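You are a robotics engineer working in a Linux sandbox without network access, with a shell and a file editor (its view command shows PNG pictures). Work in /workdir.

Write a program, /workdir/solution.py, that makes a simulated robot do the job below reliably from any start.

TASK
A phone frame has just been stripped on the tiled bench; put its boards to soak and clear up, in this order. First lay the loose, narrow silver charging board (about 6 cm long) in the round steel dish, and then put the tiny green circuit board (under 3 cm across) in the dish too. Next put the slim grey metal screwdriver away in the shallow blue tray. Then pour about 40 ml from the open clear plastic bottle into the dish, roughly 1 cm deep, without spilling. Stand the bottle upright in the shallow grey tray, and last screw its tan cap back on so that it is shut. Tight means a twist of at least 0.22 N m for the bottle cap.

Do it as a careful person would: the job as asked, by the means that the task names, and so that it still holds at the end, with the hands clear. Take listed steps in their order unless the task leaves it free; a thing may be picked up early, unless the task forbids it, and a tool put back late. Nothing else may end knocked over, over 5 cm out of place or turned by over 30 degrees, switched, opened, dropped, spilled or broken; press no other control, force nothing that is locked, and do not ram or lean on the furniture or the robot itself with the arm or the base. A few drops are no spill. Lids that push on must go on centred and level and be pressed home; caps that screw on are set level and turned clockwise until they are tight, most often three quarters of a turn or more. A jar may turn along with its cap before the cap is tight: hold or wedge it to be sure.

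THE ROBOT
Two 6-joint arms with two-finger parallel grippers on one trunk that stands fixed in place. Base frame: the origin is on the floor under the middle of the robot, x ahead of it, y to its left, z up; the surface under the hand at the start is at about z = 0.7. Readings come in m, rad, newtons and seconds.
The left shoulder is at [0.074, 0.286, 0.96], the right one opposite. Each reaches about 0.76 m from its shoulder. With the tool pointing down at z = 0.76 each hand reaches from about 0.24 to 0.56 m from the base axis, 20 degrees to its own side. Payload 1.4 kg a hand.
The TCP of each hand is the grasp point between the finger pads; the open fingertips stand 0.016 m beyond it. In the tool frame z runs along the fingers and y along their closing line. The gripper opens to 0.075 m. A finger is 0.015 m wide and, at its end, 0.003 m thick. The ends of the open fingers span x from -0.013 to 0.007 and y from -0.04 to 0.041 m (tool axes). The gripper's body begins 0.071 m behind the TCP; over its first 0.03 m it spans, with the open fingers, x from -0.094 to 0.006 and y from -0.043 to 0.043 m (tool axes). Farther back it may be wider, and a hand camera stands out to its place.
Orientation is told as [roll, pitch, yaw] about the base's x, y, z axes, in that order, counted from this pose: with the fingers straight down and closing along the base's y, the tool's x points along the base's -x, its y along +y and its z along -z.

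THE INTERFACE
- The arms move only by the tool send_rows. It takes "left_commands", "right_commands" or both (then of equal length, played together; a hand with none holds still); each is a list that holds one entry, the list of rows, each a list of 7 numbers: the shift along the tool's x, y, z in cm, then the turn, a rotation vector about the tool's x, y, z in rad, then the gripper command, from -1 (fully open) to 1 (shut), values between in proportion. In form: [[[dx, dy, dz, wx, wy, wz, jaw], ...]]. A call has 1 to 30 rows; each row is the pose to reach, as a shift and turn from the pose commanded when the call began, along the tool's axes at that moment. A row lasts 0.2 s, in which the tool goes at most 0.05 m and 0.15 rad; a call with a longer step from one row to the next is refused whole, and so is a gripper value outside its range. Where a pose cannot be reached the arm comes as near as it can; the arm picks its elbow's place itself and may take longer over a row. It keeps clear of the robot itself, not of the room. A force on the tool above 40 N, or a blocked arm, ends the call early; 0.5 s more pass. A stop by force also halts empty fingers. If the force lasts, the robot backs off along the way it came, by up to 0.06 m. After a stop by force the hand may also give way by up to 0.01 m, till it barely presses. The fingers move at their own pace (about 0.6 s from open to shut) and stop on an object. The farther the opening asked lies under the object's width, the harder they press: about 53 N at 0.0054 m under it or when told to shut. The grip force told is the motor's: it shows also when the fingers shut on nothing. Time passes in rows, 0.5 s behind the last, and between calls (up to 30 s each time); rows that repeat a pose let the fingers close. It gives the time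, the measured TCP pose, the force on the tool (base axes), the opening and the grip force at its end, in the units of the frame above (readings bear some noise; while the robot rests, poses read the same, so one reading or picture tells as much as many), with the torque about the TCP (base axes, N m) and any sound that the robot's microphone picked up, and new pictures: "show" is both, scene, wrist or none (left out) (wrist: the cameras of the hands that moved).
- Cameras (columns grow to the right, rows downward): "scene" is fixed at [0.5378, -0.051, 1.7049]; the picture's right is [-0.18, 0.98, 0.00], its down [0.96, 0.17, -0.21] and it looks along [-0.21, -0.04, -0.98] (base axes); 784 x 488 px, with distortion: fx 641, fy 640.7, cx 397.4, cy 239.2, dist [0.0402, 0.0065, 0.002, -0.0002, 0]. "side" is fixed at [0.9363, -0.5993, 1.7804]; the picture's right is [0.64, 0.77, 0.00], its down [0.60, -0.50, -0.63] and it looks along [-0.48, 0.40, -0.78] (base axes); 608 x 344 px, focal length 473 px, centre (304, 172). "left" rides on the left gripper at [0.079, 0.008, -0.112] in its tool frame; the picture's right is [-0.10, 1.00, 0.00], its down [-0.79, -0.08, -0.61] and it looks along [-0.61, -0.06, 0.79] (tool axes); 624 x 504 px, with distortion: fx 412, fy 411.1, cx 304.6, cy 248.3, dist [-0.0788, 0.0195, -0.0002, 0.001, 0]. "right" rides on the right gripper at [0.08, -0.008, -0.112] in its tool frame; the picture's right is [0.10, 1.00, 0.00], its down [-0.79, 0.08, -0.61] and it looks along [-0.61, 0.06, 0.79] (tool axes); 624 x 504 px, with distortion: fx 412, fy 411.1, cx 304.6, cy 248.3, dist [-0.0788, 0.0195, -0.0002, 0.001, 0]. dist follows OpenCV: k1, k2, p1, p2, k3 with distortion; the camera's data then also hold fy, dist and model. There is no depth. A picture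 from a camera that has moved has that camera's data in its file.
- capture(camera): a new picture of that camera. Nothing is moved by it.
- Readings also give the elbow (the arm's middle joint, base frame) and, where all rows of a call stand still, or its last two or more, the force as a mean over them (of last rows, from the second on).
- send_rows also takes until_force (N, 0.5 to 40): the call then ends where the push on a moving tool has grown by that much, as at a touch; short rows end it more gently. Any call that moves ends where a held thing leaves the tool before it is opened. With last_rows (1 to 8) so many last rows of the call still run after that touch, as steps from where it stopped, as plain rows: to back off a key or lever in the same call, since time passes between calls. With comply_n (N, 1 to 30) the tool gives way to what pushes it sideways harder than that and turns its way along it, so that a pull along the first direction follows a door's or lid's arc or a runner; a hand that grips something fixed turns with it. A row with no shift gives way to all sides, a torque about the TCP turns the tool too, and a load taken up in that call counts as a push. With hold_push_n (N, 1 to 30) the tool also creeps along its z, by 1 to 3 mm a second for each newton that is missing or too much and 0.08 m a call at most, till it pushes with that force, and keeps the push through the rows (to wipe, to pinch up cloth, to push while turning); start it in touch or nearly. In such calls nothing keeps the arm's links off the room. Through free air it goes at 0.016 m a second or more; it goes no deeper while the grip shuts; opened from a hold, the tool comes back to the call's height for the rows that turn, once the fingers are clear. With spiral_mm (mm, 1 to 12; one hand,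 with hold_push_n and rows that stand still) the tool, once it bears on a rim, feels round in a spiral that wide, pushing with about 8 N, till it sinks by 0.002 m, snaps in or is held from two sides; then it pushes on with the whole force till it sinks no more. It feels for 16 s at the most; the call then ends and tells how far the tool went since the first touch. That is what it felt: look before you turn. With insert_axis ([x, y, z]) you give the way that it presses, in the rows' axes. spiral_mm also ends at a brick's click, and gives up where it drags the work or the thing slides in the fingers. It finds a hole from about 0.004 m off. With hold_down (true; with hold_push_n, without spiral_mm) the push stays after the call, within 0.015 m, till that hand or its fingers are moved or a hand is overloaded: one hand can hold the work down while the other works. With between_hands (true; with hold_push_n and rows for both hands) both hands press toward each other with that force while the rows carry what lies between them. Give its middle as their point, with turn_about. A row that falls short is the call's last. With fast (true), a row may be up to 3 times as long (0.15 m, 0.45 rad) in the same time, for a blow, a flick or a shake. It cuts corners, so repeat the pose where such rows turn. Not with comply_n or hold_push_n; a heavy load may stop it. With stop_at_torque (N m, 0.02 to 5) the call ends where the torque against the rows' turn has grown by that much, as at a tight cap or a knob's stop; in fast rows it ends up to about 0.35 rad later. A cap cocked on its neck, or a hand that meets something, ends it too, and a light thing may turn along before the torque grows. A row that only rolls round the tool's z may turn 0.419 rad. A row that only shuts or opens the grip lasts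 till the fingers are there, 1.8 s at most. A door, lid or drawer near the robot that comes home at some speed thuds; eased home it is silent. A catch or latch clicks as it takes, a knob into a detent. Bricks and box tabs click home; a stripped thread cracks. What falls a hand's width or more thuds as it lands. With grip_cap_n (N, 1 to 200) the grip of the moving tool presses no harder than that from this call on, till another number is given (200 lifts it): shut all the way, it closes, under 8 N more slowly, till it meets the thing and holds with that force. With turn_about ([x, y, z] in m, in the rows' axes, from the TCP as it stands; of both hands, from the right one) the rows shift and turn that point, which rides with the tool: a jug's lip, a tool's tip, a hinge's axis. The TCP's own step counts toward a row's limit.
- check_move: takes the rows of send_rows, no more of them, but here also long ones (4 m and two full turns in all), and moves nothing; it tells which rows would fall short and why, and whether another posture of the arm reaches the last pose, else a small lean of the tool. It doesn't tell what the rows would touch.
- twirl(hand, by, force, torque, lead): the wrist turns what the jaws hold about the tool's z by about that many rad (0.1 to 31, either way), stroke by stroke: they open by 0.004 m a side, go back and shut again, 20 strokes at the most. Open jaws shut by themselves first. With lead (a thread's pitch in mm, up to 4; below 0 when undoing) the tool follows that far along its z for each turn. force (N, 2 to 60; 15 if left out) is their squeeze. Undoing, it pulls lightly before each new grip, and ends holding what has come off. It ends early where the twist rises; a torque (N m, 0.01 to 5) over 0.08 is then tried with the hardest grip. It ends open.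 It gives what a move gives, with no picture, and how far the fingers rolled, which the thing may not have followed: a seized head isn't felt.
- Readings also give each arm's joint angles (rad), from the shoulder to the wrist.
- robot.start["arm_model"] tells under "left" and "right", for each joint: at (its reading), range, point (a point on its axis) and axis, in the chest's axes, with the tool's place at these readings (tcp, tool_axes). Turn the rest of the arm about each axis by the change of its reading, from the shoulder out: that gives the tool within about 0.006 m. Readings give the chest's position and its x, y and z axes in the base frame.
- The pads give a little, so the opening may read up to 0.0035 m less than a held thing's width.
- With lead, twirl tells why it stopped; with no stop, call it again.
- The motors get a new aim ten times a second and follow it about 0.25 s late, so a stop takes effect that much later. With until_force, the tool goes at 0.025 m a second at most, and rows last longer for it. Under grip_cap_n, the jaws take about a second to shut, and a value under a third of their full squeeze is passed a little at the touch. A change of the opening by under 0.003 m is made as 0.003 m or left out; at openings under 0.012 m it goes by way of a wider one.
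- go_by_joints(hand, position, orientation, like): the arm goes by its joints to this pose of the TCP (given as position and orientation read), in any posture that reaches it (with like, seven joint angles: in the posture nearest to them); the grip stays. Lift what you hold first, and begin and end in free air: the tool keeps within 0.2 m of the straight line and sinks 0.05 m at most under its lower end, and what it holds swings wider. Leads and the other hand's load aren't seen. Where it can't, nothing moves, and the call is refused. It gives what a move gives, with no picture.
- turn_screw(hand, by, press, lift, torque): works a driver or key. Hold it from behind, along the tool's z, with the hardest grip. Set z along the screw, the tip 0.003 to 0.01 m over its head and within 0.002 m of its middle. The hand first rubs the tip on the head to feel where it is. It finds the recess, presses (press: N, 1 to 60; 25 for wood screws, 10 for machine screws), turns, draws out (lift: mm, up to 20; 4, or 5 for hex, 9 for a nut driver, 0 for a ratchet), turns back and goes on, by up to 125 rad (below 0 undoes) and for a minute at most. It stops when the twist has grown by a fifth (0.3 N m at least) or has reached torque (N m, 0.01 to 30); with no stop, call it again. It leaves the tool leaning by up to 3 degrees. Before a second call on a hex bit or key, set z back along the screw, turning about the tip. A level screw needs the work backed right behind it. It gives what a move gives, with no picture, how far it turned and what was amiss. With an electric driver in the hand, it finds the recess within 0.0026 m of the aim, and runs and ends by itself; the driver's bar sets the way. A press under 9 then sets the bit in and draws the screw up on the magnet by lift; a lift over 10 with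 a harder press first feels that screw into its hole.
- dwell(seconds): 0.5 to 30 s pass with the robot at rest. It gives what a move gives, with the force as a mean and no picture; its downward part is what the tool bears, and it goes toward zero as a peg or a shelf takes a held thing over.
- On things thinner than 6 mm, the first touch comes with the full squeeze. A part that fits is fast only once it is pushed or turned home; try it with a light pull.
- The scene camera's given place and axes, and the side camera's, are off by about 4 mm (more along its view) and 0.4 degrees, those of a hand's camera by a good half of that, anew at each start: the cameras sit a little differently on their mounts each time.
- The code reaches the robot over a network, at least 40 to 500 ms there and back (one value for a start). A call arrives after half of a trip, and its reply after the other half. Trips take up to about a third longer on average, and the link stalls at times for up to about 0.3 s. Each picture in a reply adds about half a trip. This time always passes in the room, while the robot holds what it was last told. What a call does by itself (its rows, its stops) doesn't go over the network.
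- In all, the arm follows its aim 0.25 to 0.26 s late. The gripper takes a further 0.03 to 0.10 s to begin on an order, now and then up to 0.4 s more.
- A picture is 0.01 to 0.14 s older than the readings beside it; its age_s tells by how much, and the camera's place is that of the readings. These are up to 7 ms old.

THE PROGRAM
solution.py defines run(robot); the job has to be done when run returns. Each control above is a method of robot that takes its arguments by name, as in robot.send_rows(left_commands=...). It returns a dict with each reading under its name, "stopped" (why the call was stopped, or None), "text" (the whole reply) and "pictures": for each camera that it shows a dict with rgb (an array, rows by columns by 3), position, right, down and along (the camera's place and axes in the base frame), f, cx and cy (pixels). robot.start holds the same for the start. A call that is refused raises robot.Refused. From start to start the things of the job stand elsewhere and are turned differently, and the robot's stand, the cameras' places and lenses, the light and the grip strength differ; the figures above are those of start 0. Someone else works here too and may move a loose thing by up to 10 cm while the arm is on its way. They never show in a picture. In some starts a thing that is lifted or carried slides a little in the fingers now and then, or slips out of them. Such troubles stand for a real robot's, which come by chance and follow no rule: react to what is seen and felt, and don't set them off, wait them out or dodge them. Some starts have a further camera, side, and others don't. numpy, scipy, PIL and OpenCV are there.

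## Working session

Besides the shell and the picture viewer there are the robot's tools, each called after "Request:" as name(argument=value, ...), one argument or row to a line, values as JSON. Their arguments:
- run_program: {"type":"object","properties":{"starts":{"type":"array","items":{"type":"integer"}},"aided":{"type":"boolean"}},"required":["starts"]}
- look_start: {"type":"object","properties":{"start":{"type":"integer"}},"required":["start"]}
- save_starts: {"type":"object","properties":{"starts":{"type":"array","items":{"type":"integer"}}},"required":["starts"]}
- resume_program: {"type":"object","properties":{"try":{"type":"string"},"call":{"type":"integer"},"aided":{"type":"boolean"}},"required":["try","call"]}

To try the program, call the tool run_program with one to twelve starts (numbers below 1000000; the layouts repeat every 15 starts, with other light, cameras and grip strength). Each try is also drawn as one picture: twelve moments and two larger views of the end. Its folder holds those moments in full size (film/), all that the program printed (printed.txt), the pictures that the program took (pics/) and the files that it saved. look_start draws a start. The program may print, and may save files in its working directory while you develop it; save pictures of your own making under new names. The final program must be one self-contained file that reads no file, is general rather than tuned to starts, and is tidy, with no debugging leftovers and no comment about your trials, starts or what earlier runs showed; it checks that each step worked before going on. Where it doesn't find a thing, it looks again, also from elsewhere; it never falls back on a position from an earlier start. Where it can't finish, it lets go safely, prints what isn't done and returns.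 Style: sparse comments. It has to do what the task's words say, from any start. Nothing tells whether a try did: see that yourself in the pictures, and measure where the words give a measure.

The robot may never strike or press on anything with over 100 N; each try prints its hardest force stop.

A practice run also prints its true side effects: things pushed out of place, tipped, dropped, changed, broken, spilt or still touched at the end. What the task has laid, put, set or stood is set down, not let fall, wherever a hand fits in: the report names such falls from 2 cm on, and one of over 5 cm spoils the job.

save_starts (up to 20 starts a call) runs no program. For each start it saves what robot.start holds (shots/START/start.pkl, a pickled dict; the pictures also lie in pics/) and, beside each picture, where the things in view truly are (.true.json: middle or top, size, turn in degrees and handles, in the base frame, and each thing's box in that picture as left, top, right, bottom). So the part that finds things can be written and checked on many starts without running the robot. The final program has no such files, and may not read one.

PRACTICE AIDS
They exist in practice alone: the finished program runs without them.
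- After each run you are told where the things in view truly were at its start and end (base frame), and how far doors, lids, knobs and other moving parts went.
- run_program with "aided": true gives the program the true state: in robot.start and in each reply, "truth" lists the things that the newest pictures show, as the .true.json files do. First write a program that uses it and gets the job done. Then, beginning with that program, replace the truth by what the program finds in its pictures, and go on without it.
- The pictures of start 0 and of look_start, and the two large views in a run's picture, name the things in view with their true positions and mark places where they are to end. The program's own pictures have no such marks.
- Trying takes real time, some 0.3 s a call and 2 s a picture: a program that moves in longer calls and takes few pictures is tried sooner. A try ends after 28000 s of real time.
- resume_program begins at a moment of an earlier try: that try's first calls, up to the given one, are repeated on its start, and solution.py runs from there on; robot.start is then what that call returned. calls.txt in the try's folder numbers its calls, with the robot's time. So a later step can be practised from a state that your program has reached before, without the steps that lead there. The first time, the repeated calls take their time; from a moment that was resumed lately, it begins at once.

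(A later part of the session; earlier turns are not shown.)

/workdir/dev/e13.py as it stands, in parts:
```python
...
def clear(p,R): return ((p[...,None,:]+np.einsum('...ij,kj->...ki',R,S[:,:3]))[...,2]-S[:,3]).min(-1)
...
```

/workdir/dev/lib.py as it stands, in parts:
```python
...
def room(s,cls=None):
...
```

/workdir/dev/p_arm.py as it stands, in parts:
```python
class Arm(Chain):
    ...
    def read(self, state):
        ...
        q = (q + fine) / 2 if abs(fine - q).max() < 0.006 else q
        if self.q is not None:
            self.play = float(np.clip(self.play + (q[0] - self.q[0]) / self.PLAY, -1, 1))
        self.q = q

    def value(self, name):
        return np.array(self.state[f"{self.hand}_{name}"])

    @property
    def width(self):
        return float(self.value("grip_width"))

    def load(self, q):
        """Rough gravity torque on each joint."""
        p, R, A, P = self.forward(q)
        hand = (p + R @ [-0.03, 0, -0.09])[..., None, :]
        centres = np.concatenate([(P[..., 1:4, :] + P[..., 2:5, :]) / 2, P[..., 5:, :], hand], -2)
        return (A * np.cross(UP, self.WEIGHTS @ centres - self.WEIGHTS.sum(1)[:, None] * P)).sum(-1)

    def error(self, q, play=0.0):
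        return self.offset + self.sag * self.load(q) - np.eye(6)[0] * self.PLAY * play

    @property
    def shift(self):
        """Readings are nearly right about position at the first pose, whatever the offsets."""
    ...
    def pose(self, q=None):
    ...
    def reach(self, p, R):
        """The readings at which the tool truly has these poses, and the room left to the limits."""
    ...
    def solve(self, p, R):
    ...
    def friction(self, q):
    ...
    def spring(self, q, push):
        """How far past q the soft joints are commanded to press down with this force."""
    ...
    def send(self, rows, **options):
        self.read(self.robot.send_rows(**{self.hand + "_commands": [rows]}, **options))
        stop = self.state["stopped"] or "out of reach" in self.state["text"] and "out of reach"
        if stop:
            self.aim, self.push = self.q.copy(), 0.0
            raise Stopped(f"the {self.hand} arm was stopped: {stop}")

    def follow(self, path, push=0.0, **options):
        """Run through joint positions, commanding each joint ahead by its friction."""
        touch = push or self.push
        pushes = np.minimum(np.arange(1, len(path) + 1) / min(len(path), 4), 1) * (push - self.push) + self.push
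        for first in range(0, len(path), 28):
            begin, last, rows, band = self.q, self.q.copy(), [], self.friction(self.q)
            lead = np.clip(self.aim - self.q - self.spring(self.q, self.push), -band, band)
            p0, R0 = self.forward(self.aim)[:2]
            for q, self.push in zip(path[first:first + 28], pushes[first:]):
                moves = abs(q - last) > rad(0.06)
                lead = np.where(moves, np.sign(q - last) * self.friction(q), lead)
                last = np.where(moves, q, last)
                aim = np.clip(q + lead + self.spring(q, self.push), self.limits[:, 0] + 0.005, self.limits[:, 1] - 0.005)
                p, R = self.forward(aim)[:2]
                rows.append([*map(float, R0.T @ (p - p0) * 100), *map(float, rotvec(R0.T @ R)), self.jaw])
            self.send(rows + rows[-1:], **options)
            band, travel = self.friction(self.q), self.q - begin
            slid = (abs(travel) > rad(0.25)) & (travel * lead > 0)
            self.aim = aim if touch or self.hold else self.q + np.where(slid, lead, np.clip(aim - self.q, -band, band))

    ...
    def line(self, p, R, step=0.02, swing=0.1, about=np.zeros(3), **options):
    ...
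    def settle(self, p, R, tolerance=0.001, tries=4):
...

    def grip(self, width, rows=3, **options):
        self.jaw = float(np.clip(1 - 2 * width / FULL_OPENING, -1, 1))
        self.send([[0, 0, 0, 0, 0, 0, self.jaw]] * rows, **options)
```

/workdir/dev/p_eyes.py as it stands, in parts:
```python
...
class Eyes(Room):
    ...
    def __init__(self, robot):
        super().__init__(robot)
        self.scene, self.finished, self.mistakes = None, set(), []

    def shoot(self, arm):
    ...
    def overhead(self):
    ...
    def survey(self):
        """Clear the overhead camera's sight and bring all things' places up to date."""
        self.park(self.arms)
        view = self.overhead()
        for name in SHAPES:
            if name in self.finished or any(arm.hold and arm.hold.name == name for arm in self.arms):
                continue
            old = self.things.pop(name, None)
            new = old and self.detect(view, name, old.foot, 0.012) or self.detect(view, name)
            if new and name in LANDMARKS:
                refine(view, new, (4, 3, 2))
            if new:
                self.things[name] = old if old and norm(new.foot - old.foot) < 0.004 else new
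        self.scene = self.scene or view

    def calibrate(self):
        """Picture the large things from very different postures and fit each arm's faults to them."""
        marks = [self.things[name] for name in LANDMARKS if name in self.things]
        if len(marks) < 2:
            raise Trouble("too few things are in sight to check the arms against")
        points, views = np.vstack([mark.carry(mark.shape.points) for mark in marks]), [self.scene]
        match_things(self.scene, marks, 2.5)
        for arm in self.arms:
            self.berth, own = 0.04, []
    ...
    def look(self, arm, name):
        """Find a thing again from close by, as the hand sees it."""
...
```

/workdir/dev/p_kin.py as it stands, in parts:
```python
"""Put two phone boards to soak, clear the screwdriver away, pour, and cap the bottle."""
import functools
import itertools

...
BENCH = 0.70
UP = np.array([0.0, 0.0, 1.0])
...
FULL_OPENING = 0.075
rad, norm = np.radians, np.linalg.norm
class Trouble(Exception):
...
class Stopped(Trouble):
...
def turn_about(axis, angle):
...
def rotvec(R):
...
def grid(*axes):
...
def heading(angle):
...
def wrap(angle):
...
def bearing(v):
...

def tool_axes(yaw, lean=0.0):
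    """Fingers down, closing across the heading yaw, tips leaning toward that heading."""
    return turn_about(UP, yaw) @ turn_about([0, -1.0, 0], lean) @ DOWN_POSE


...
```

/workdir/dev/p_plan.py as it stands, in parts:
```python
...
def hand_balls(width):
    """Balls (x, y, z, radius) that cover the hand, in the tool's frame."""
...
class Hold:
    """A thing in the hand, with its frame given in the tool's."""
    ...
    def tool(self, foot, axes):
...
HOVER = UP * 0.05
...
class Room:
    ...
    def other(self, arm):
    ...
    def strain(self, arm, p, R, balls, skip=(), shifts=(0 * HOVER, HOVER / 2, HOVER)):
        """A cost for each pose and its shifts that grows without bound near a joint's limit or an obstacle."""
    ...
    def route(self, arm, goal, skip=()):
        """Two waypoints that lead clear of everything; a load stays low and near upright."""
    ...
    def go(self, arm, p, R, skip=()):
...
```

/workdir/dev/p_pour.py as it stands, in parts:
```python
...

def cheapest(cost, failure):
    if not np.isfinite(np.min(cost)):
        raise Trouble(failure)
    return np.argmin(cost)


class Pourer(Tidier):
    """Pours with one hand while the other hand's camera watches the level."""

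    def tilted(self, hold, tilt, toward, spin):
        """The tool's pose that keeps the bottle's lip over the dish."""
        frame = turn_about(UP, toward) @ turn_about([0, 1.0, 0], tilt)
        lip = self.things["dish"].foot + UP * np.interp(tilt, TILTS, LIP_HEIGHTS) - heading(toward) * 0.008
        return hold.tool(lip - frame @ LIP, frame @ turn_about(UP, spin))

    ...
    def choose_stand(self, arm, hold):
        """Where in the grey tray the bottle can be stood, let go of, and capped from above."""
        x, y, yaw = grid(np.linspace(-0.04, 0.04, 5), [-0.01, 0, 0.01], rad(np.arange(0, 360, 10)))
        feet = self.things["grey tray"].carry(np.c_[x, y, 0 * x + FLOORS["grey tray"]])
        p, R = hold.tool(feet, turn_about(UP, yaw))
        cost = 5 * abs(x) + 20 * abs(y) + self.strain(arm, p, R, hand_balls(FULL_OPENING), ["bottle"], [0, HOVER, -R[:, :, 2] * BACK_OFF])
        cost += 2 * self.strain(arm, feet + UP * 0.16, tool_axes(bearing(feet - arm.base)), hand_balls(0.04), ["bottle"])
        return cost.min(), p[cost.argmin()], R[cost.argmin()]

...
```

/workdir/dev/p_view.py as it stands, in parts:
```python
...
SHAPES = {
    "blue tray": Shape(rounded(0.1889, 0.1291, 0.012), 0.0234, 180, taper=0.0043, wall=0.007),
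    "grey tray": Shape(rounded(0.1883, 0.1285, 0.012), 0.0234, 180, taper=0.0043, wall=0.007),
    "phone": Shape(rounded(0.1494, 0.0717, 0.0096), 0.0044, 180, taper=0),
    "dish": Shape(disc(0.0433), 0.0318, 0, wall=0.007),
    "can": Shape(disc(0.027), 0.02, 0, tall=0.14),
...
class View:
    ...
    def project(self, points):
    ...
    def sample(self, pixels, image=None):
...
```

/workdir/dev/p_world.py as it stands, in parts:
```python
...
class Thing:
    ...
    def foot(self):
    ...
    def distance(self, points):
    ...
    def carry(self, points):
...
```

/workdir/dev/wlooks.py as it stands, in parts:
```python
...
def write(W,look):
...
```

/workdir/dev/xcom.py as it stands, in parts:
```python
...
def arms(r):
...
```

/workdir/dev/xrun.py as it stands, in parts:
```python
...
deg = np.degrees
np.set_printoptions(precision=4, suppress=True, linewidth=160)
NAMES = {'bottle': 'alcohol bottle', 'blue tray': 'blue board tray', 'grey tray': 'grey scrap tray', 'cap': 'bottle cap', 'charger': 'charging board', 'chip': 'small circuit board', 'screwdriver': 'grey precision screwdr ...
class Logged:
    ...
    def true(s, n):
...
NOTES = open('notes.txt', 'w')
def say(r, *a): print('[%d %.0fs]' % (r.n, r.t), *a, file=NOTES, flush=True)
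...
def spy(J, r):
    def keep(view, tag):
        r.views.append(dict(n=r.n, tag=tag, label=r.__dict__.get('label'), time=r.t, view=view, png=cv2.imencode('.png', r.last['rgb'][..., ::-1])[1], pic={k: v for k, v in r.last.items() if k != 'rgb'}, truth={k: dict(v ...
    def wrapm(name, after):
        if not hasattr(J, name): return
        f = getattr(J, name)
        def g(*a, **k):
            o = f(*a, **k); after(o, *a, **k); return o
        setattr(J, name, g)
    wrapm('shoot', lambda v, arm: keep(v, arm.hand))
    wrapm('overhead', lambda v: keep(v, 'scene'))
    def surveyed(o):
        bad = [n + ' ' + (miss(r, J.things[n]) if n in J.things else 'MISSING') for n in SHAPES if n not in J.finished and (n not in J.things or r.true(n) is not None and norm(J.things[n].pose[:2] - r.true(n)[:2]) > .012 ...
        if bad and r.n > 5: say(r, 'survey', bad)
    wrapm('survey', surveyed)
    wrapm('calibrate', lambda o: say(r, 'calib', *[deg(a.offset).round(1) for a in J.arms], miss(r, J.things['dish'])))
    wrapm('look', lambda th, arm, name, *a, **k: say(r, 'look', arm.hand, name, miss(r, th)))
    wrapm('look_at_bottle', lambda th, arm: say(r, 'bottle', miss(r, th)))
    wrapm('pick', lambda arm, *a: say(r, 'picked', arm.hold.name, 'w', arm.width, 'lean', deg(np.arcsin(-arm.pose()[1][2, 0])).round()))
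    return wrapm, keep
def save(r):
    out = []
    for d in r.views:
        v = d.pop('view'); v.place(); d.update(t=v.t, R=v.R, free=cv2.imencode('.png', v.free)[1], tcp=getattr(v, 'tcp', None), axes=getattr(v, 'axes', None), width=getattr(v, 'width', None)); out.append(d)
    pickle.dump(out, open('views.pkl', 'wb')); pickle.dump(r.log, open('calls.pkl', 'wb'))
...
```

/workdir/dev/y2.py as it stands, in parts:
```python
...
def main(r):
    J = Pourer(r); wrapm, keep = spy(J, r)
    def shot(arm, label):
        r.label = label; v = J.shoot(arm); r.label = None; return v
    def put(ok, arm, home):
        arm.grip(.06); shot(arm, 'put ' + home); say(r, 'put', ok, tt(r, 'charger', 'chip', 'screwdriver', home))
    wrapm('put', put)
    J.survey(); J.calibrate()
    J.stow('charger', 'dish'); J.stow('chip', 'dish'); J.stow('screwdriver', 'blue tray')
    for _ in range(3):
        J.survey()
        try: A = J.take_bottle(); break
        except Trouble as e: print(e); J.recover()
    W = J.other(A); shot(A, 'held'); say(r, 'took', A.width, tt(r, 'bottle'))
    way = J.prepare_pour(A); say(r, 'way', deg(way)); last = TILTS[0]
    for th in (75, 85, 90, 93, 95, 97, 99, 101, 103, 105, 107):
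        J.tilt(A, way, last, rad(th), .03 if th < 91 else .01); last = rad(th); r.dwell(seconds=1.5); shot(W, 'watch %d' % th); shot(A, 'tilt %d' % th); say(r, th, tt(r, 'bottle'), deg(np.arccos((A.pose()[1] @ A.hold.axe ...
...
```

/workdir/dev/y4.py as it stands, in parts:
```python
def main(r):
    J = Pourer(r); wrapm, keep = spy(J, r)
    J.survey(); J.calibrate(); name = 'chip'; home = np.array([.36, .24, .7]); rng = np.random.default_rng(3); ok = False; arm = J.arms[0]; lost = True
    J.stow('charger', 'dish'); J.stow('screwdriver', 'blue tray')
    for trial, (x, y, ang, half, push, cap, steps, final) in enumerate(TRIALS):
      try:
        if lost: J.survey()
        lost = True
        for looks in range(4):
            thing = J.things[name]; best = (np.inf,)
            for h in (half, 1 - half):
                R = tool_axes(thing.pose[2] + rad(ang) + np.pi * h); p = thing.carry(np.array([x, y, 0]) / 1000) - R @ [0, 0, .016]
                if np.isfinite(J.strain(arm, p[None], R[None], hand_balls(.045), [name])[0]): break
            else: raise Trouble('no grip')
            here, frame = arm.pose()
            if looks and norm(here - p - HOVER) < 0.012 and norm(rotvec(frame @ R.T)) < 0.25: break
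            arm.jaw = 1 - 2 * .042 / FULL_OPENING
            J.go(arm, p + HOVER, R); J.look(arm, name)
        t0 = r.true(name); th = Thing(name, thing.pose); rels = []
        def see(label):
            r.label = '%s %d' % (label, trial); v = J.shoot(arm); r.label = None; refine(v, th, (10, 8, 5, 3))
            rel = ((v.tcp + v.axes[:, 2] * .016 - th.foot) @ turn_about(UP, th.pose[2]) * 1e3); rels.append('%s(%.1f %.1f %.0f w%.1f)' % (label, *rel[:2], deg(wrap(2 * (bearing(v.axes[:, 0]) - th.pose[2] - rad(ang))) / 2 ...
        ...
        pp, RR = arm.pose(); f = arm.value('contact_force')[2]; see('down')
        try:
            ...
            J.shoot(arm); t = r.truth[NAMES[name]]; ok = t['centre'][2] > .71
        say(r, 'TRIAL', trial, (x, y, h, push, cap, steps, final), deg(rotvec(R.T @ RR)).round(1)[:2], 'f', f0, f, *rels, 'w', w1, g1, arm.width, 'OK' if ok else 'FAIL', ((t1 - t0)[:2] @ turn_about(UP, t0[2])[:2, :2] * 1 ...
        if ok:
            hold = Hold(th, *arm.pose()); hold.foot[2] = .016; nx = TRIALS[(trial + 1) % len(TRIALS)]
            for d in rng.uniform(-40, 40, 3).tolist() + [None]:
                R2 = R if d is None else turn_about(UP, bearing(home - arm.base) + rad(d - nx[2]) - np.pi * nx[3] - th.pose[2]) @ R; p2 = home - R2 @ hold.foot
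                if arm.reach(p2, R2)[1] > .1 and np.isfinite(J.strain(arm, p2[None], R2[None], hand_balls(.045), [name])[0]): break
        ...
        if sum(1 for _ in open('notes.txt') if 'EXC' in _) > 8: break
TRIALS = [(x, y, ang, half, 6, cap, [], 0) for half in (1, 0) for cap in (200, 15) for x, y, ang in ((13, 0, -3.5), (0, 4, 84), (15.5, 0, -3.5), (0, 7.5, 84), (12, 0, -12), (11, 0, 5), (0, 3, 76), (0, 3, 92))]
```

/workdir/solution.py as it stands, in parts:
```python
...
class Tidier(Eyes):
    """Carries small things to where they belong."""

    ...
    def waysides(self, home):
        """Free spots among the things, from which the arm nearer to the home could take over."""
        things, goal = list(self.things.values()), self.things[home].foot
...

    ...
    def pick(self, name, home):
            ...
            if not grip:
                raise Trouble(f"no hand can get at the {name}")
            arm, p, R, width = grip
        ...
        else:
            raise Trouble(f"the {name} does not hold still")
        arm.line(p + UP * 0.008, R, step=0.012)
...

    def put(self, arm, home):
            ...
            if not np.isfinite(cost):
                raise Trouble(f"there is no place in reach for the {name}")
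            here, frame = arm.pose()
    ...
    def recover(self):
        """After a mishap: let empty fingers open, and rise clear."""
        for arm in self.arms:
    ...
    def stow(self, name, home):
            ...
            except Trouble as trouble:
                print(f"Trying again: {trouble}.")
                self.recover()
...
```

```bash
cd /workdir/dev; grep -E 'send_rows' ../runs/029*/notes.txt ../runs/025*/notes.txt | cut -c1-200;  python3 - <<'E'
import pickle,numpy as np
L=pickle.load(open('/workdir/runs/029_start2/calls.pkl','rb'))
for i,(n,k,o) in list(enumerate(L)):
    if o.get('stopped') and 'force' in o['stopped']:
      for j in (i-2,i,i+1):
        n,k,o=L[j]
        if 'left_position' in o: print(j+1,n,{a:(b if 'comm' not in a else (len(b[0]),np.round(b[0][-1],3).tolist())) for a,b in k.items()},o['t'],o['left_position'],o['left_grip_width'],o['left_contact_force'],o['left_moment'])
E
```

```text
../runs/029_start2/notes.txt:[204 409s] send_rows stopped in row 4 (left hand): the force on the tool passed its limit at 40 N (the readings are from after the stop); the commanded pose is now the mea
../runs/029_start2/notes.txt:[233 463s] send_rows stopped in row 1 (left hand): the force on the tool passed its limit at 40 N (the readings are from after the stop); the commanded pose is now the mea
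../runs/029_start2/notes.txt:[235 466s] send_rows stopped in row 6 (left hand): the force on the tool passed its limit at 40 N (the readings are from after the stop); the commanded pose is now the mea
../runs/029_start2/notes.txt:[282 551s] send_rows stopped in row 1 (left hand): the held thing left the tool; the commanded pose is now the measured one ['stopped in row 1 (left hand): the held thing 
../runs/029_start2/notes.txt:[492 911s] send_rows stopped in row 3 (left hand): the held thing left the tool; the commanded pose is now the measured one ['stopped in row 3 (left hand): the held thing 
../runs/029_start2/notes.txt:[518 957s] send_rows stopped in row 3 (left hand): the held thing left the tool; the commanded pose is now the measured one ['stopped in row 3 (left hand): the held thing 
../runs/029_start2/notes.txt:[579 1056s] send_rows stopped in row 3 (left hand): the held thing left the tool; the commanded pose is now the measured one ['stopped in row 3 (left hand): the held thing
../runs/025_start2/notes.txt:[121 269s] send_rows stopped in row 2 (left hand): the held thing left the tool; the commanded pose is now the measured one ['stopped in row 2 (left hand): the held thing 
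../runs/025_start2/notes.txt:[139 293s] send_rows stopped in row 1 (left hand): the force on the tool passed its limit at 40 N (the readings are from after the stop); the commanded pose is now the mea
../runs/025_start2/notes.txt:[173 342s] send_rows stopped in row 2 (left hand): the held thing left the tool; the commanded pose is now the measured one ['stopped in row 2 (left hand): the held thing 
../runs/025_start2/notes.txt:[336 618s] send_rows stopped in row 4 (left hand): the held thing left the tool; the commanded pose is now the measured one ['stopped in row 4 (left hand): the held thing 
../runs/025_start2/notes.txt:[350 640s] send_rows stopped in row 3 (left hand): the held thing left the tool; the commanded pose is now the measured one ['stopped in row 3 (left hand): the held thing 
../runs/025_start2/notes.txt:[428 772s] send_rows stopped in row 2 (left hand): the held thing left the tool; the commanded pose is now the measured one ['stopped in row 2 (left hand): the held thing 
202 send_rows {'left_commands': (4, [0.0, 0.0, 0.0, 0.0, 0.0, 0.0, 1.0]), 'grip_cap_n': 200} 406.6 [0.3564, 0.2393, 0.7147] 0.0255 [-2.5, 0.2, 9.9] [-0.01, 0.14, 0.0]
204 send_rows {'left_commands': (7, [-1.225, 0.837, -4.464, -0.032, -0.02, 0.018, 1.0])} 408.6 [0.3545, 0.2394, 0.7183] 0.0 [-1.4, 0.1, 0.7] [0.04, 0.0, 0.0]
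231 send_rows {'left_commands': (5, [0.64, -0.086, 0.682, 0.006, 0.026, 0.002, -0.12])} 460.6 [0.3661, 0.2487, 0.7145] 0.042 [-0.9, -1.0, 7.4] [-0.03, 0.2, 0.02]
233 send_rows {'left_commands': (4, [0.0, 0.0, 0.0, 0.0, 0.0, 0.0, 1.0]), 'grip_cap_n': 15} 463.3 [0.3653, 0.2459, 0.7181] 0.0196 [3.6, -0.7, 1.1] [0.06, 0.05, -0.02]
233 send_rows {'left_commands': (4, [0.0, 0.0, 0.0, 0.0, 0.0, 0.0, 1.0]), 'grip_cap_n': 15} 463.3 [0.3653, 0.2459, 0.7181] 0.0196 [3.6, -0.7, 1.1] [0.06, 0.05, -0.02]
235 send_rows {'left_commands': (6, [-0.163, 0.04, -3.085, -0.013, -0.011, 0.014, 1.0])} 465.7 [0.3677, 0.25, 0.7419] 0.0 [1.0, -0.3, 1.3] [0.02, 0.0, -0.02]
```

```bash
cd /workdir/dev; python3 - <<'E'
s=open('y4.py').read()
s=s.replace("for trial, (x, y, ang, half, push, cap, steps, final) in","for trial, (x, y, ang, half, push, cap, steps, final, lean) in")
s=s.replace("R = tool_axes(thing.pose[2] + rad(ang) + np.pi * h); p = thing.carry(np.array([x, y, 0]) / 1000) - R @ [0, 0, .016]",
 "R = tool_axes(thing.pose[2] + rad(ang) + np.pi * h, rad(lean)); p = thing.carry(np.array([x, y, 0]) / 1000) - R @ [np.clip(lean / 12, -1, 1) * .0045, 0, .016]")
s=s.replace("(x, y, h, push, cap, steps, final)","(lean, h, x)")
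s=s.replace("""        t0 = r.true(name); th""","""        if cap == 0:
            t0 = r.true(name); arm.grip(0, grip_cap_n=200); arm.line(p + UP * .006, R, step=.012); arm.settle(p + UP * .006, R); arm.line(p - UP * .001, R, step=.002); arm.follow([arm.solve(p - UP * .001, R)] * 4, push=push)
            d = heading(np.array(rng.uniform(0, 6.28))) * .04 if norm(thing.foot - home) < .02 else (home - thing.foot) / norm(home - thing.foot) * .04
            f = arm.value('contact_force'); arm.line(p + d - UP * .001, R, step=.004, push=push); f2 = arm.value('contact_force'); arm.line(p + d + HOVER, R, step=.006); arm.grip(.042); J.shoot(arm); t1 = r.true(name)
            say(r, 'TRIAL', trial, 'DRAG', lean, push, f, f2, d[:2], (t1 - t0)[:2], deg(wrap(t1 - t0)[2])); thing.pose[:2] += d[:2]; J.look(arm, name); lost = False; continue
        t0 = r.true(name); th""")
s=s.replace("hold = Hold(th, *arm.pose()); hold.foot[2] = .016;","hold = Hold(Thing(name, thing.pose), p, R);")
s=s.replace("- th.pose[2]) @ R;","- thing.pose[2]) @ R;")
s=s[:s.index('TRIALS = [')]+"TRIALS = [(0, 0, 0, 0, push, 0, [], 0, lean) for push, lean in ((3, 0), (6, 25), (3, -25))] + [(x, 0, -3.5, half, 6, 200, [], 0, lean) for x in (11, 9) for half in (1, 0) for lean in (7, -7, 15, -15, 25, -25)]\n"
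open('y4.py','w').write(s)
E
./mk.sh p_kin.py p_arm.py p_view.py p_world.py p_plan.py p_eyes.py p_job.py p_pour.py xrun.py y4.py; grep picked ../runs/019*/notes.txt
```

```text
grep: ../runs/019*/notes.txt: No such file or directory
```

Request:
run_program(
  starts=[2],
  aided=true,
)

```text
start 2: the program ran to its end; ended at 344 s after 167 calls; force stops 0; side effects: none; picture: runs/030_start2/film.png
truly, at the start (base frame, m): charging board middle [0.277, 0.058, 0.702], turned -78.0 degrees; dish top [0.441, -0.006, 0.704], turned 129.0 degrees; small circuit board middle [0.31, 0.193, 0.701], turned 140.0 degrees; steel alcohol dish middle [0.441, -0.006, 0.716], turned 129.0 degrees; grey precision screwdriver middle [0.35, 0.237, 0.704], turned -20.0 degrees; board tray top [0.52, 0.19, 0.702], turned -90.0 degrees; alcohol bottle middle [0.586, -0.181, 0.778], turned 163.0 degrees; scrap tray top [0.407, -0.229, 0.702], turned -73.0 degrees; bottle cap middle [0.34, -0.01, 0.711], turned -90.0 degrees; grey scrap tray middle [0.407, -0.229, 0.712], turned -73.0 degrees; blue board tray middle [0.52, 0.19, 0.712], turned -90.0 degrees; foil tape strip middle [0.584, -0.012, 0.702], turned -90.0 degrees; empty red can middle [0.566, 0.404, 0.768], turned -132.0 degrees; foil tape tail middle [0.604, -0.012, 0.702], turned to -0.2 degrees (shut 0.0, open 100.0); stripped phone frame middle [0.6, -0.05, 0.703], turned -90.0 degrees; foil tape tail middle [0.62, -0.012, 0.702], turned to 0.2 degrees (shut 0.0, open 100.0)
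truly, at the end (base frame, m): charging board middle [0.438, -0.002, 0.706], turned -131.0 degrees; dish top [0.441, -0.006, 0.704], turned 129.0 degrees; small circuit board middle [0.427, 0.231, 0.701], turned 75.0 degrees; steel alcohol dish middle [0.441, -0.006, 0.716], turned 129.0 degrees; grey precision screwdriver middle [0.517, 0.182, 0.706], turned -70.0 degrees; board tray top [0.52, 0.19, 0.702], turned -90.0 degrees; alcohol bottle middle [0.586, -0.181, 0.778], turned 163.0 degrees; scrap tray top [0.407, -0.229, 0.702], turned -73.0 degrees; grey scrap tray middle [0.407, -0.229, 0.712], turned -73.0 degrees; empty red can middle [0.566, 0.404, 0.768], turned -132.0 degrees; blue board tray middle [0.52, 0.19, 0.712], turned -90.0 degrees
truly, parts that move: foil tape tail turns from 0 (shut) to 100 (open) degrees: -0.2 at the start, -0.2 to -0.2 on the way, -0.2 at the end; foil tape tail turns from 0 (shut) to 100 (open) degrees: 0.2 at the start, 0.2 to 0.2 on the way, 0.2 at the end; foil tape tail turns from 0 (shut) to 100 (open) degrees: -0.2 at the start, -0.2 to -0.2 on the way, -0.2 at the end; near board catch slides from 0 (shut) to 1 (open) mm: -0 at the start, -0 to -0 on the way, -0 at the end; far board catch slides from 0 (shut) to 1 (open) mm: -0 at the start, -0 to -0 on the way, -0 at the end
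```

```bash
cd /workdir/dev; grep -E 'TRIAL|EXC' ../runs/030*/notes.txt | cut -d' ' -f4- | sort -k2,3 | cut -c1-260
```

```text
4 (-7, 1, 11) [0.2 0.2] f 5.0 7.5 down(13.4 0.4 -0 w42.3) w 0.0 43.5 0.0 FAIL [-65. -30.] -67.0
3 (7, 1, 11) [ 0.2 -0. ] f 1.3 7.9 down(6.6 1.1 -1 w41.6) w 0.0213 56.9 0.0213 OK [ 8. -0.] 3.0
2 DRAG -25 3 [ 2.9 -1.9  4.9] [-4.6 -1.   5.1] [0.0313 0.025 ] [0.02  0.021] 0.9999999999999887
0 DRAG 0 3 [-2.9  0.7  4.1] [-4.4 -1.8  5.1] [0.0297 0.0268] [0.018 0.017] 1.0000000000000142
1 DRAG 25 6 [-2.3  0.2 10.6] [-4.8 -3.1 13. ] [0.0296 0.0269] [0.002 0.006] 0.0
10 Trouble('no grip')
11 Trouble('no grip')
12 Trouble('no grip')
5 Trouble('no grip')
6 Trouble('no grip')
7 Trouble('no grip')
8 Trouble('no grip')
9 Trouble('no grip')
4 Trouble('the chip is not where it was seen')
```

```bash
cd /workdir/dev; cp p_job.py old/p_job_1.py; cat > p_job.py <<'E'


# Spots to pinch a thing at are x, y, heading in degrees, width and cost. The chip is too thin for a leaning hand.
Grip = collections.namedtuple("Grip", "opening force leans spots")
LEANS = range(-32, 44, 4)
GRIPS = {"charger": Grip(0.034, 25, LEANS, [(0, 0, 0, 0.016, 0)]),
         "chip": Grip(0.043, 200, [0], [(0.012, 0, -10, 0.0235, 0.3), (0.012, 0, -3, 0.0235, 0), (0.012, 0, 4, 0.0235, 0.1)]),
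         "screwdriver": Grip(0.028, 25, LEANS, [(-0.002, 0, 0, 0.008, 0)]),
         "cap": Grip(0.054, 25, [0], [(0, 0, angle, 0.032, 0) for angle in range(0, 180, 20)])}
FLOORS = {"dish": 0.004, "blue tray": 0.002, "grey tray": 0.002}
CARRY = UP * 0.04


class Tidier(Eyes):
    """Carries small things to where they belong."""

    def places(self, name, home):
        """Foot, yaw, tilt and cost of each way to lay the thing in its home."""
        box = self.things[home]
        if home == "bottle":
            yaw = rad(np.arange(0, 360, 20))
            return box.foot + UP * (box.shape.top + 0.003), yaw, 0 * yaw, 0 * yaw
        spots = [np.linspace(-0.03, 0.03, 3) * (home != "dish")] * 2
        x, y, yaw, tilt = grid(*map(np.unique, spots), rad(np.arange(0, 360, 10)), rad(range(-30, 31, 10) if name == "chip" else [0]))
        lift = FLOORS[home] + 0.0015 + (name == "chip") * (0.005 + 0.014 * abs(tilt))
        return box.carry(np.c_[x, y, lift]), yaw, tilt, 10 * np.hypot(x, y) + 2 * tilt ** 2

    def waysides(self, home):
        """Free spots among the things, from which the arm nearer to the home could take over."""
        things, goal = list(self.things.values()), self.things[home].foot
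        feet = self.random.dirichlet([0.3] * len(things), 400) @ [thing.foot for thing in things] * [1, 1, 0] + UP * BENCH
        feet = feet[np.all([thing.distance(feet) > 0.04 for thing in things], 0) & (norm(feet - goal, axis=1) < 0.25)][:40]
        spot, yaw = grid(range(len(feet)), rad(np.arange(0, 360, 20)))
        way = feet[spot] - min((arm.base + UP * BENCH for arm in self.arms), key=lambda base: norm(base - goal))
        return feet[spot] + UP * 0.0015, yaw, 0 * yaw, 20 * abs(norm(way, axis=1) - 0.36) + abs(np.sin(yaw - bearing(way)))

    def choose_place(self, arm, hold, width, feet, yaw, tilt, cost):
        p, R = hold.tool(feet, turn_about(UP, yaw) @ turn_about(hold.axes[1], tilt))
        balls = np.vstack([hand_balls(round(width + 0.009, 3)), hold.balls])
        cost = cost + self.strain(arm, p, R, balls, [hold.name], [0, CARRY / 2, CARRY])
        cost = cost + 0.1 * norm(arm.reach(p, R)[0] - arm.q, axis=1)
        return cost.min(), p[cost.argmin()], R[cost.argmin()]

    def choose_grip(self, thing, places):
        """The cost, arm, tool pose and width of the easiest pinch from which one of the places is in reach."""
        grip = GRIPS[thing.name]
        kind, half_turn, lean = grid(range(len(grip.spots)), [0, np.pi], rad(grip.leans))
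        x, y, angle, width, extra = np.array(grip.spots)[kind].T
        R = tool_axes(thing.pose[2] + rad(angle) + half_turn, lean)
        p, best = thing.carry(np.c_[x, y, 0 * x]) - fingertips(R, lean), (np.inf,)
        for arm in self.arms:
            cost = self.strain(arm, p, R, hand_balls(grip.opening), [thing.name]) + 4 * lean ** 2 + extra
            cost += 0.3 * norm(arm.reach(p + HOVER, R)[0] - arm.q, axis=1)
            for k in np.argsort(cost):
                if cost[k] < best[0]:
                    total = cost[k] + self.choose_place(arm, Hold(thing, p[k], R[k]), width[k], *places)[0]
                    best = (total, arm, p[k], R[k], width[k]) if total < best[0] else best
        return best

    def best_grip(self, thing, home):
        best = self.choose_grip(thing, self.places(thing.name, home))
        if len(best) == 1:
            cost, *rest = self.choose_grip(thing, self.waysides(home))
            return cost + 5, *rest
        return best

    def drag(self, name, home):
        """Slide a thing that no hand can pinch to a better spot, under the closed fingertips."""
        thing, ways = self.things[name], []
        others = [other for other in self.things.values() if other is not thing]
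        for shift in heading(rad(np.arange(0, 360, 30))) * 0.05:
            swept = np.linspace(0, shift, 6)[:, None] + thing.carry(thing.shape.points)
            gaps = np.min([other.distance(swept) for other in others], (0, 2))
            if gaps.min() >= min(gaps[0], 0.005):
                cost = self.best_grip(Thing(name, thing.pose + shift, thing.floor), home)[0]
                ways.append((min(cost, 20) + 20 * norm(thing.foot + shift - self.things[home].foot) - 20 * gaps[-1], shift))
        shift = min(ways, key=lambda way: way[0], default=(0, UP * 0))[1]
        yaw, lean = grid(rad(np.arange(0, 360, 15)), rad(LEANS))
        R = tool_axes(yaw, lean)
        p = thing.foot + UP * thing.shape.top - fingertips(R, lean)
        costs = [self.strain(arm, p, R, hand_balls(0), [name], [0, HOVER, shift, shift + HOVER]) + lean ** 2 for arm in self.arms]
        side, k = divmod(cheapest(np.ravel(costs), f"no hand can get at the {name}"), len(p))
        arm, p, R = self.arms[side], p[k], R[k]
        arm.jaw = -0.2
        self.go(arm, p + HOVER, R)
        p = p - thing.foot + self.look(arm, name).foot
        arm.grip(0, grip_cap_n=15)
        arm.land(p, R, 3)
        arm.line(p + shift - UP * 0.002, R, step=0.004, push=3)
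        arm.line(p + shift + HOVER, R, step=0.006)

    def pick(self, name, home):
        """The arm that has picked the thing up; None if it had to be dragged first."""
        grip = GRIPS[name]
        for looks in range(5):
            _, *best = self.best_grip(self.things[name], home)
            if not best:
                return self.drag(name, home)
            arm, p, R, width = best
            if looks and arm.is_near(p + HOVER, R):
                break
            arm.jaw = 1 - 2 * grip.opening / FULL_OPENING
            self.go(arm, p + HOVER, R)
            self.look(arm, name)
        else:
            raise Trouble(f"the {name} does not hold still")
        arm.land(p, R, 6)
        arm.grip(0, rows=4, grip_cap_n=grip.force)
        if not -0.006 < arm.width - width < 0.003:
            raise Trouble(f"the {name} is not between the fingers")
        arm.hold = Hold(self.things.pop(name), p, R)
        self.lifted.add(name)
        arm.line(p + CARRY, R, step=0.006)
        return arm

    def put(self, arm, home):
        name = arm.hold.name
        for looks in range(5):
            cost, p, R = self.choose_place(arm, arm.hold, arm.width, *self.places(name, home))
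            direct = np.isfinite(cost)
            if not direct:
                cost, p, R = self.choose_place(arm, arm.hold, arm.width, *self.waysides(home))
            cheapest(cost, f"there is no place in reach for the {name}")
            if looks and arm.is_near(p + CARRY, R):
                break
            self.go(arm, p + CARRY, R)
            if not direct:
                break
            self.look(arm, home)
        else:
            raise Trouble(f"the {home} does not hold still")
        arm.settle(p + UP * 0.032, R, 0.0015, 3)
        arm.line(p, R, step=0.005)
        arm.grip(max(arm.width + 0.012, 0.019))
        arm.hold = None
        arm.line(p + HOVER, R, step=0.008)

    def recover(self):
        """After a mishap: let empty fingers open, and rise clear."""
        for arm in self.arms:
            if arm not in self.parked:
                if not arm.holds:
                    arm.hold = None
                    arm.grip(min(arm.width + 0.012, FULL_OPENING))
                for shift in (CARRY, [0.02, 0, 0], CARRY):
                    p, R = arm.pose()
                    with contextlib.suppress(Trouble):
                        if p[2] < BENCH + 0.045:
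                            arm.line(p + shift, R, step=0.01)

    def persist(self, step, *arguments, tries=6):
        """Repeat a step till it reports success."""
        for _ in range(tries):
            try:
                if step(*arguments):
                    return
            except Trouble as trouble:
                print(f"Trying again: {trouble}.")
                self.recover()
        raise Trouble("it would not work after several tries")

    def stow(self, name, home):
        """One try at getting the thing into its home; tells whether it is seen to lie there."""
        holder = next((arm for arm in self.arms if arm.hold), None)
        if not holder:
            self.need(home)
            if name not in self.lifted:
                self.before = self.interior(home)
            elif changed_area(self.before, self.interior(home)) > 0.25 * cv2.contourArea(np.float32(SHAPES[name].outline)):
                self.finished.add(name)
                self.things.pop(name, None)
                return True
            self.find(name)
            holder = self.pick(name, home)
        if holder:
            self.put(holder, home)

    def interior(self, home):
        """The floor of a dish or tray in the last overhead picture, in cells of a millimetre."""
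        box = self.things[home]
        half = box.shape.outline.max(0) - 0.01
        x, y = np.meshgrid(*(np.arange(-size, size, 0.001) for size in half))
        cells = self.latest.sample(self.latest.project(box.carry(np.dstack([x, y, 0 * x + 0.005]))))
        return cells * (bool(box.shape.period) | (np.hypot(x, y) < half[0]))[..., None]


def changed_area(before, after):
    change = cv2.GaussianBlur(norm(after - before - np.median(after - before, (0, 1)), axis=2), (0, 0), 1.5)
    return (change > 0.12).sum() * 1e-6


def fingertips(R, lean):
    """The way from the TCP to where the leaning fingertips touch the bench."""
    return R[..., 0] * np.clip(0.02 * lean, -0.004, 0.004)[:, None] + R[..., 2] * 0.016
E
python3 - <<'E'
s=open('p_kin.py').read()
s=s.replace("import functools\n","import collections\nimport contextlib\nimport functools\n")
s=s.replace('''def tool_axes(''','''def cheapest(cost, failure):
    if not np.isfinite(np.min(cost)):
        raise Trouble(failure)
    return np.argmin(cost)


def tool_axes(''')
open('p_kin.py','w').write(s)
s=open('p_pour.py').read()
a=s.index('def cheapest'); b=s.index('class Pourer'); s=s[:a]+s[b:]
open('p_pour.py','w').write(s)
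s=open('p_arm.py').read()
s=s.replace('''    def load(self, q):''','''    @property
    def holds(self):
        return bool(self.hold) and self.width > 0.004 and self.value("grasp_force") > 3

    def is_near(self, p, R):
        here, frame = self.pose()
        return norm(here - p) < 0.012 and norm(rotvec(frame @ R.T)) < 0.25

    def load(self, q):''')
s=s.replace('''    def grip(self''','''    def land(self, p, R, push):
        """Come down till the fingertips touch, and only then press, since pressing in the air drifts sideways."""
        self.line(p + UP * 0.007, R, step=0.012)
        self.settle(p + UP * 0.007, R, 0.0015, 3)
        self.line(p - UP * 0.002, R, step=0.002)
        self.follow([self.solve(p - UP * 0.002, R)] * 4, push=push)

    def grip(self''')
s=s.replace('''        self.read(self.robot.send_rows(**{self.hand + "_commands": [rows]}, **options))
''','''        try:
            self.read(self.robot.send_rows(**{self.hand + "_commands": [rows]}, **options))
        except self.robot.Refused as refusal:
            raise Stopped(f"a move of the {self.hand} arm was refused: {refusal}") from None
''')
s=s.replace('''            for q, self.push in zip(path[first:first + 28], pushes[first:]):''','''            for q, force in zip(path[first:first + 28], pushes[first:]):''').replace("aim = np.clip(q + lead + self.spring(q, self.push)","aim = np.clip(q + lead + self.spring(q, force)")
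s=s.replace('''            band, travel = self.friction(self.q), self.q - begin
''','''            self.push, band, travel = force, self.friction(self.q), self.q - begin
''')
open('p_arm.py','w').write(s)
s=open('p_eyes.py').read()
s=s.replace("self.scene, self.finished, self.mistakes = None, set(), []","self.scene = self.latest = self.before = None\n        self.lifted, self.finished, self.mistakes = set(), set(), []")
s=s.replace("        view = self.overhead()\n        for name in SHAPES:","        view = self.latest = self.overhead()\n        for name in SHAPES:")
s=s.replace('''    def calibrate(self):''','''    def find(self, name):
        if name not in self.things:
            raise Trouble(f"the {name} is not to be seen")

    def need(self, *names):
        self.survey()
        for name in names:
            self.find(name)

    def calibrate(self):''')
open('p_eyes.py','w').write(s)
s=open('xrun.py').read()
s=s.replace("wrapm('pick', lambda arm, *a: say(","wrapm('drag', lambda o, *a: say(r, 'dragged', a))\n    wrapm('pick', lambda arm, *a: arm and say(")
s=s.replace("def save(r):","_ca = changed_area\ndef changed_area(a, b):\n    o = _ca(a, b); print('   changed mm2', round(o * 1e6), file=NOTES); return o\ndef save(r):")
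open('xrun.py','w').write(s)
s=open('y2.py').read()
s=s.replace("J.stow('charger', 'dish'); J.stow('chip', 'dish'); J.stow('screwdriver', 'blue tray')","for a in (('charger', 'dish'), ('chip', 'dish'), ('screwdriver', 'blue tray')): J.persist(J.stow, *a, tries=10)")
s=s.replace("arm.grip(.06); shot(arm, 'put ' + home)","shot(arm, 'put ' + home)")
open('y2.py','w').write(s)
E
cat > t14.py <<'E'
from lib import *
for s in range(15):
    J=room(s); out=[]; t0=time.time(); J.parked=set(J.arms)
    for n,h in (('charger','dish'),('chip','dish'),('screwdriver','blue tray')):
        th=J.things[n]; c0,*g=J.best_grip(th,h); tag='RELAY' if c0>5 else ''
        if not g: out.append(n+' NONE'); continue
        a,p,R,w=g; q0=a.q.copy(); r1=J.route(a,a.solve(p+HOVER,R)); a.q=a.solve(p+CARRY,R); a.hold=Hold(J.things.pop(n),p,R)
        c,p2,R2=J.choose_place(a,a.hold,w,*(J.waysides(h) if tag else J.places(n,h))); a.state=dict(a.state); a.state[a.hand+'_grip_width']=w
        r2=J.route(a,a.solve(p2+CARRY,R2)); zs=a.pose(np.vstack([np.linspace(x,y,10) for x,y in zip([a.q,*r2],r2)]))[0][:,2]
        out.append('%s %s%s lean %3.0f/%3.0f m %.2f/%.2f c %.1f z %.3f'%(n[:4],a.hand[0],tag,deg(np.arcsin(-R[2,0])),deg(np.arcsin(-R2[2,0])),a.reach(p+HOVER,R)[1],a.reach(p2+CARRY,R2)[1],c0,zs.max())); a.hold=None; a.q=q0
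    print(s,' | '.join(out),'t %.1f'%(time.time()-t0),flush=True)
E
OMP_NUM_THREADS=1 timeout 280 python3 t14.py
```

```text
0 char r lean   4/  4 m 0.61/0.45 c 1.8 z 0.778 | chip r lean  -0/ 20 m 0.12/0.47 c 2.4 z 0.775 | scre l lean  -0/ -0 m 0.78/0.25 c 1.2 z 0.759 t 0.5
1 char l lean  -0/ -0 m 0.96/0.56 c 1.6 z 0.771 | chip l lean  -0/-10 m 0.81/0.64 c 1.5 z 0.771 | scre l lean -20/-20 m 0.75/0.64 c 1.6 z 0.760 t 0.6
2 char l lean  -0/ -0 m 0.96/0.52 c 2.2 z 0.772 | chip l lean  -0/-10 m 0.85/0.54 c 1.4 z 0.771 | scre l lean  -0/ -0 m 0.99/0.57 c 0.9 z 0.760 t 0.5
3 char l lean  -0/ -0 m 0.79/0.35 c 1.8 z 0.779 | chip l lean  -0/-10 m 0.96/0.35 c 2.2 z 0.771 | scre l lean  -0/ -0 m 0.50/0.61 c 1.1 z 0.763 t 0.7
4 char l lean  -0/ -0 m 0.95/0.69 c 1.8 z 0.776 | chip l lean  -0/-10 m 0.83/0.65 c 1.3 z 0.771 | scre l lean  -0/ -0 m 0.93/0.60 c 0.9 z 0.759 t 0.6
5 char l lean   4/  4 m 0.80/0.47 c 1.7 z 0.788 | chip l lean  -0/ 20 m 0.80/0.76 c 1.9 z 0.774 | scre l lean  -0/ -0 m 0.98/0.59 c 1.0 z 0.760 t 0.6
6 char r lean  16/ 16 m 0.74/0.20 c 2.2 z 0.776 | chip l lean  -0/-10 m 0.94/0.08 c 1.8 z 0.771 | scre l lean  -0/ -0 m 0.87/0.35 c 1.1 z 0.761 t 0.5
7 char l lean  -0/ -0 m 0.77/0.56 c 1.7 z 0.774 | chip l lean  -0/-10 m 0.96/0.51 c 1.9 z 0.771 | scre l lean -12/-12 m 0.41/0.71 c 1.8 z 0.760 t 0.6
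8 char l lean  -0/ -0 m 0.60/0.54 c 1.7 z 0.764 | chip l lean  -0/-10 m 0.82/0.53 c 1.3 z 0.771 | scre l lean  -0/ -0 m 0.87/0.57 c 0.9 z 0.759 t 0.5
9 char l lean  -0/ -0 m 0.89/0.41 c 1.7 z 0.774 | chip l lean  -0/ 20 m 0.85/0.70 c 1.5 z 0.774 | scre l lean   4/  4 m 0.86/0.54 c 1.1 z 0.760 t 0.6
10 char l lean  -4/ -4 m 0.94/0.58 c 2.7 z 0.776 | chip l lean  -0/ -0 m 0.65/0.60 c 1.3 z 0.767 | scre l lean  -0/ -0 m 0.90/0.64 c 1.1 z 0.759 t 0.5
11 char r lean  20/ 20 m 1.19/0.30 c 2.3 z 0.779 | chip NONE | scre l lean  -8/ -8 m 0.58/0.22 c 1.9 z 0.760 t 0.5
12 char l lean  -0/ -0 m 0.69/0.60 c 2.1 z 0.778 | chip NONE | scre l lean  -0/ -0 m 0.90/0.68 c 1.0 z 0.759 t 0.5
13 char r lean   8/  8 m 0.30/0.31 c 2.1 z 0.778 | chip r lean  -0/-10 m 0.16/0.44 c 1.8 z 0.771 | scre l lean  -4/ -4 m 0.88/0.20 c 1.3 z 0.760 t 0.5
14 char l lean  -0/ -0 m 0.91/0.46 c 1.6 z 0.774 | chip l lean  -0/ -0 m 0.60/0.45 c 1.7 z 0.774 | scre l lean  -0/ -0 m 0.82/0.63 c 1.0 z 0.760 t 0.6
```

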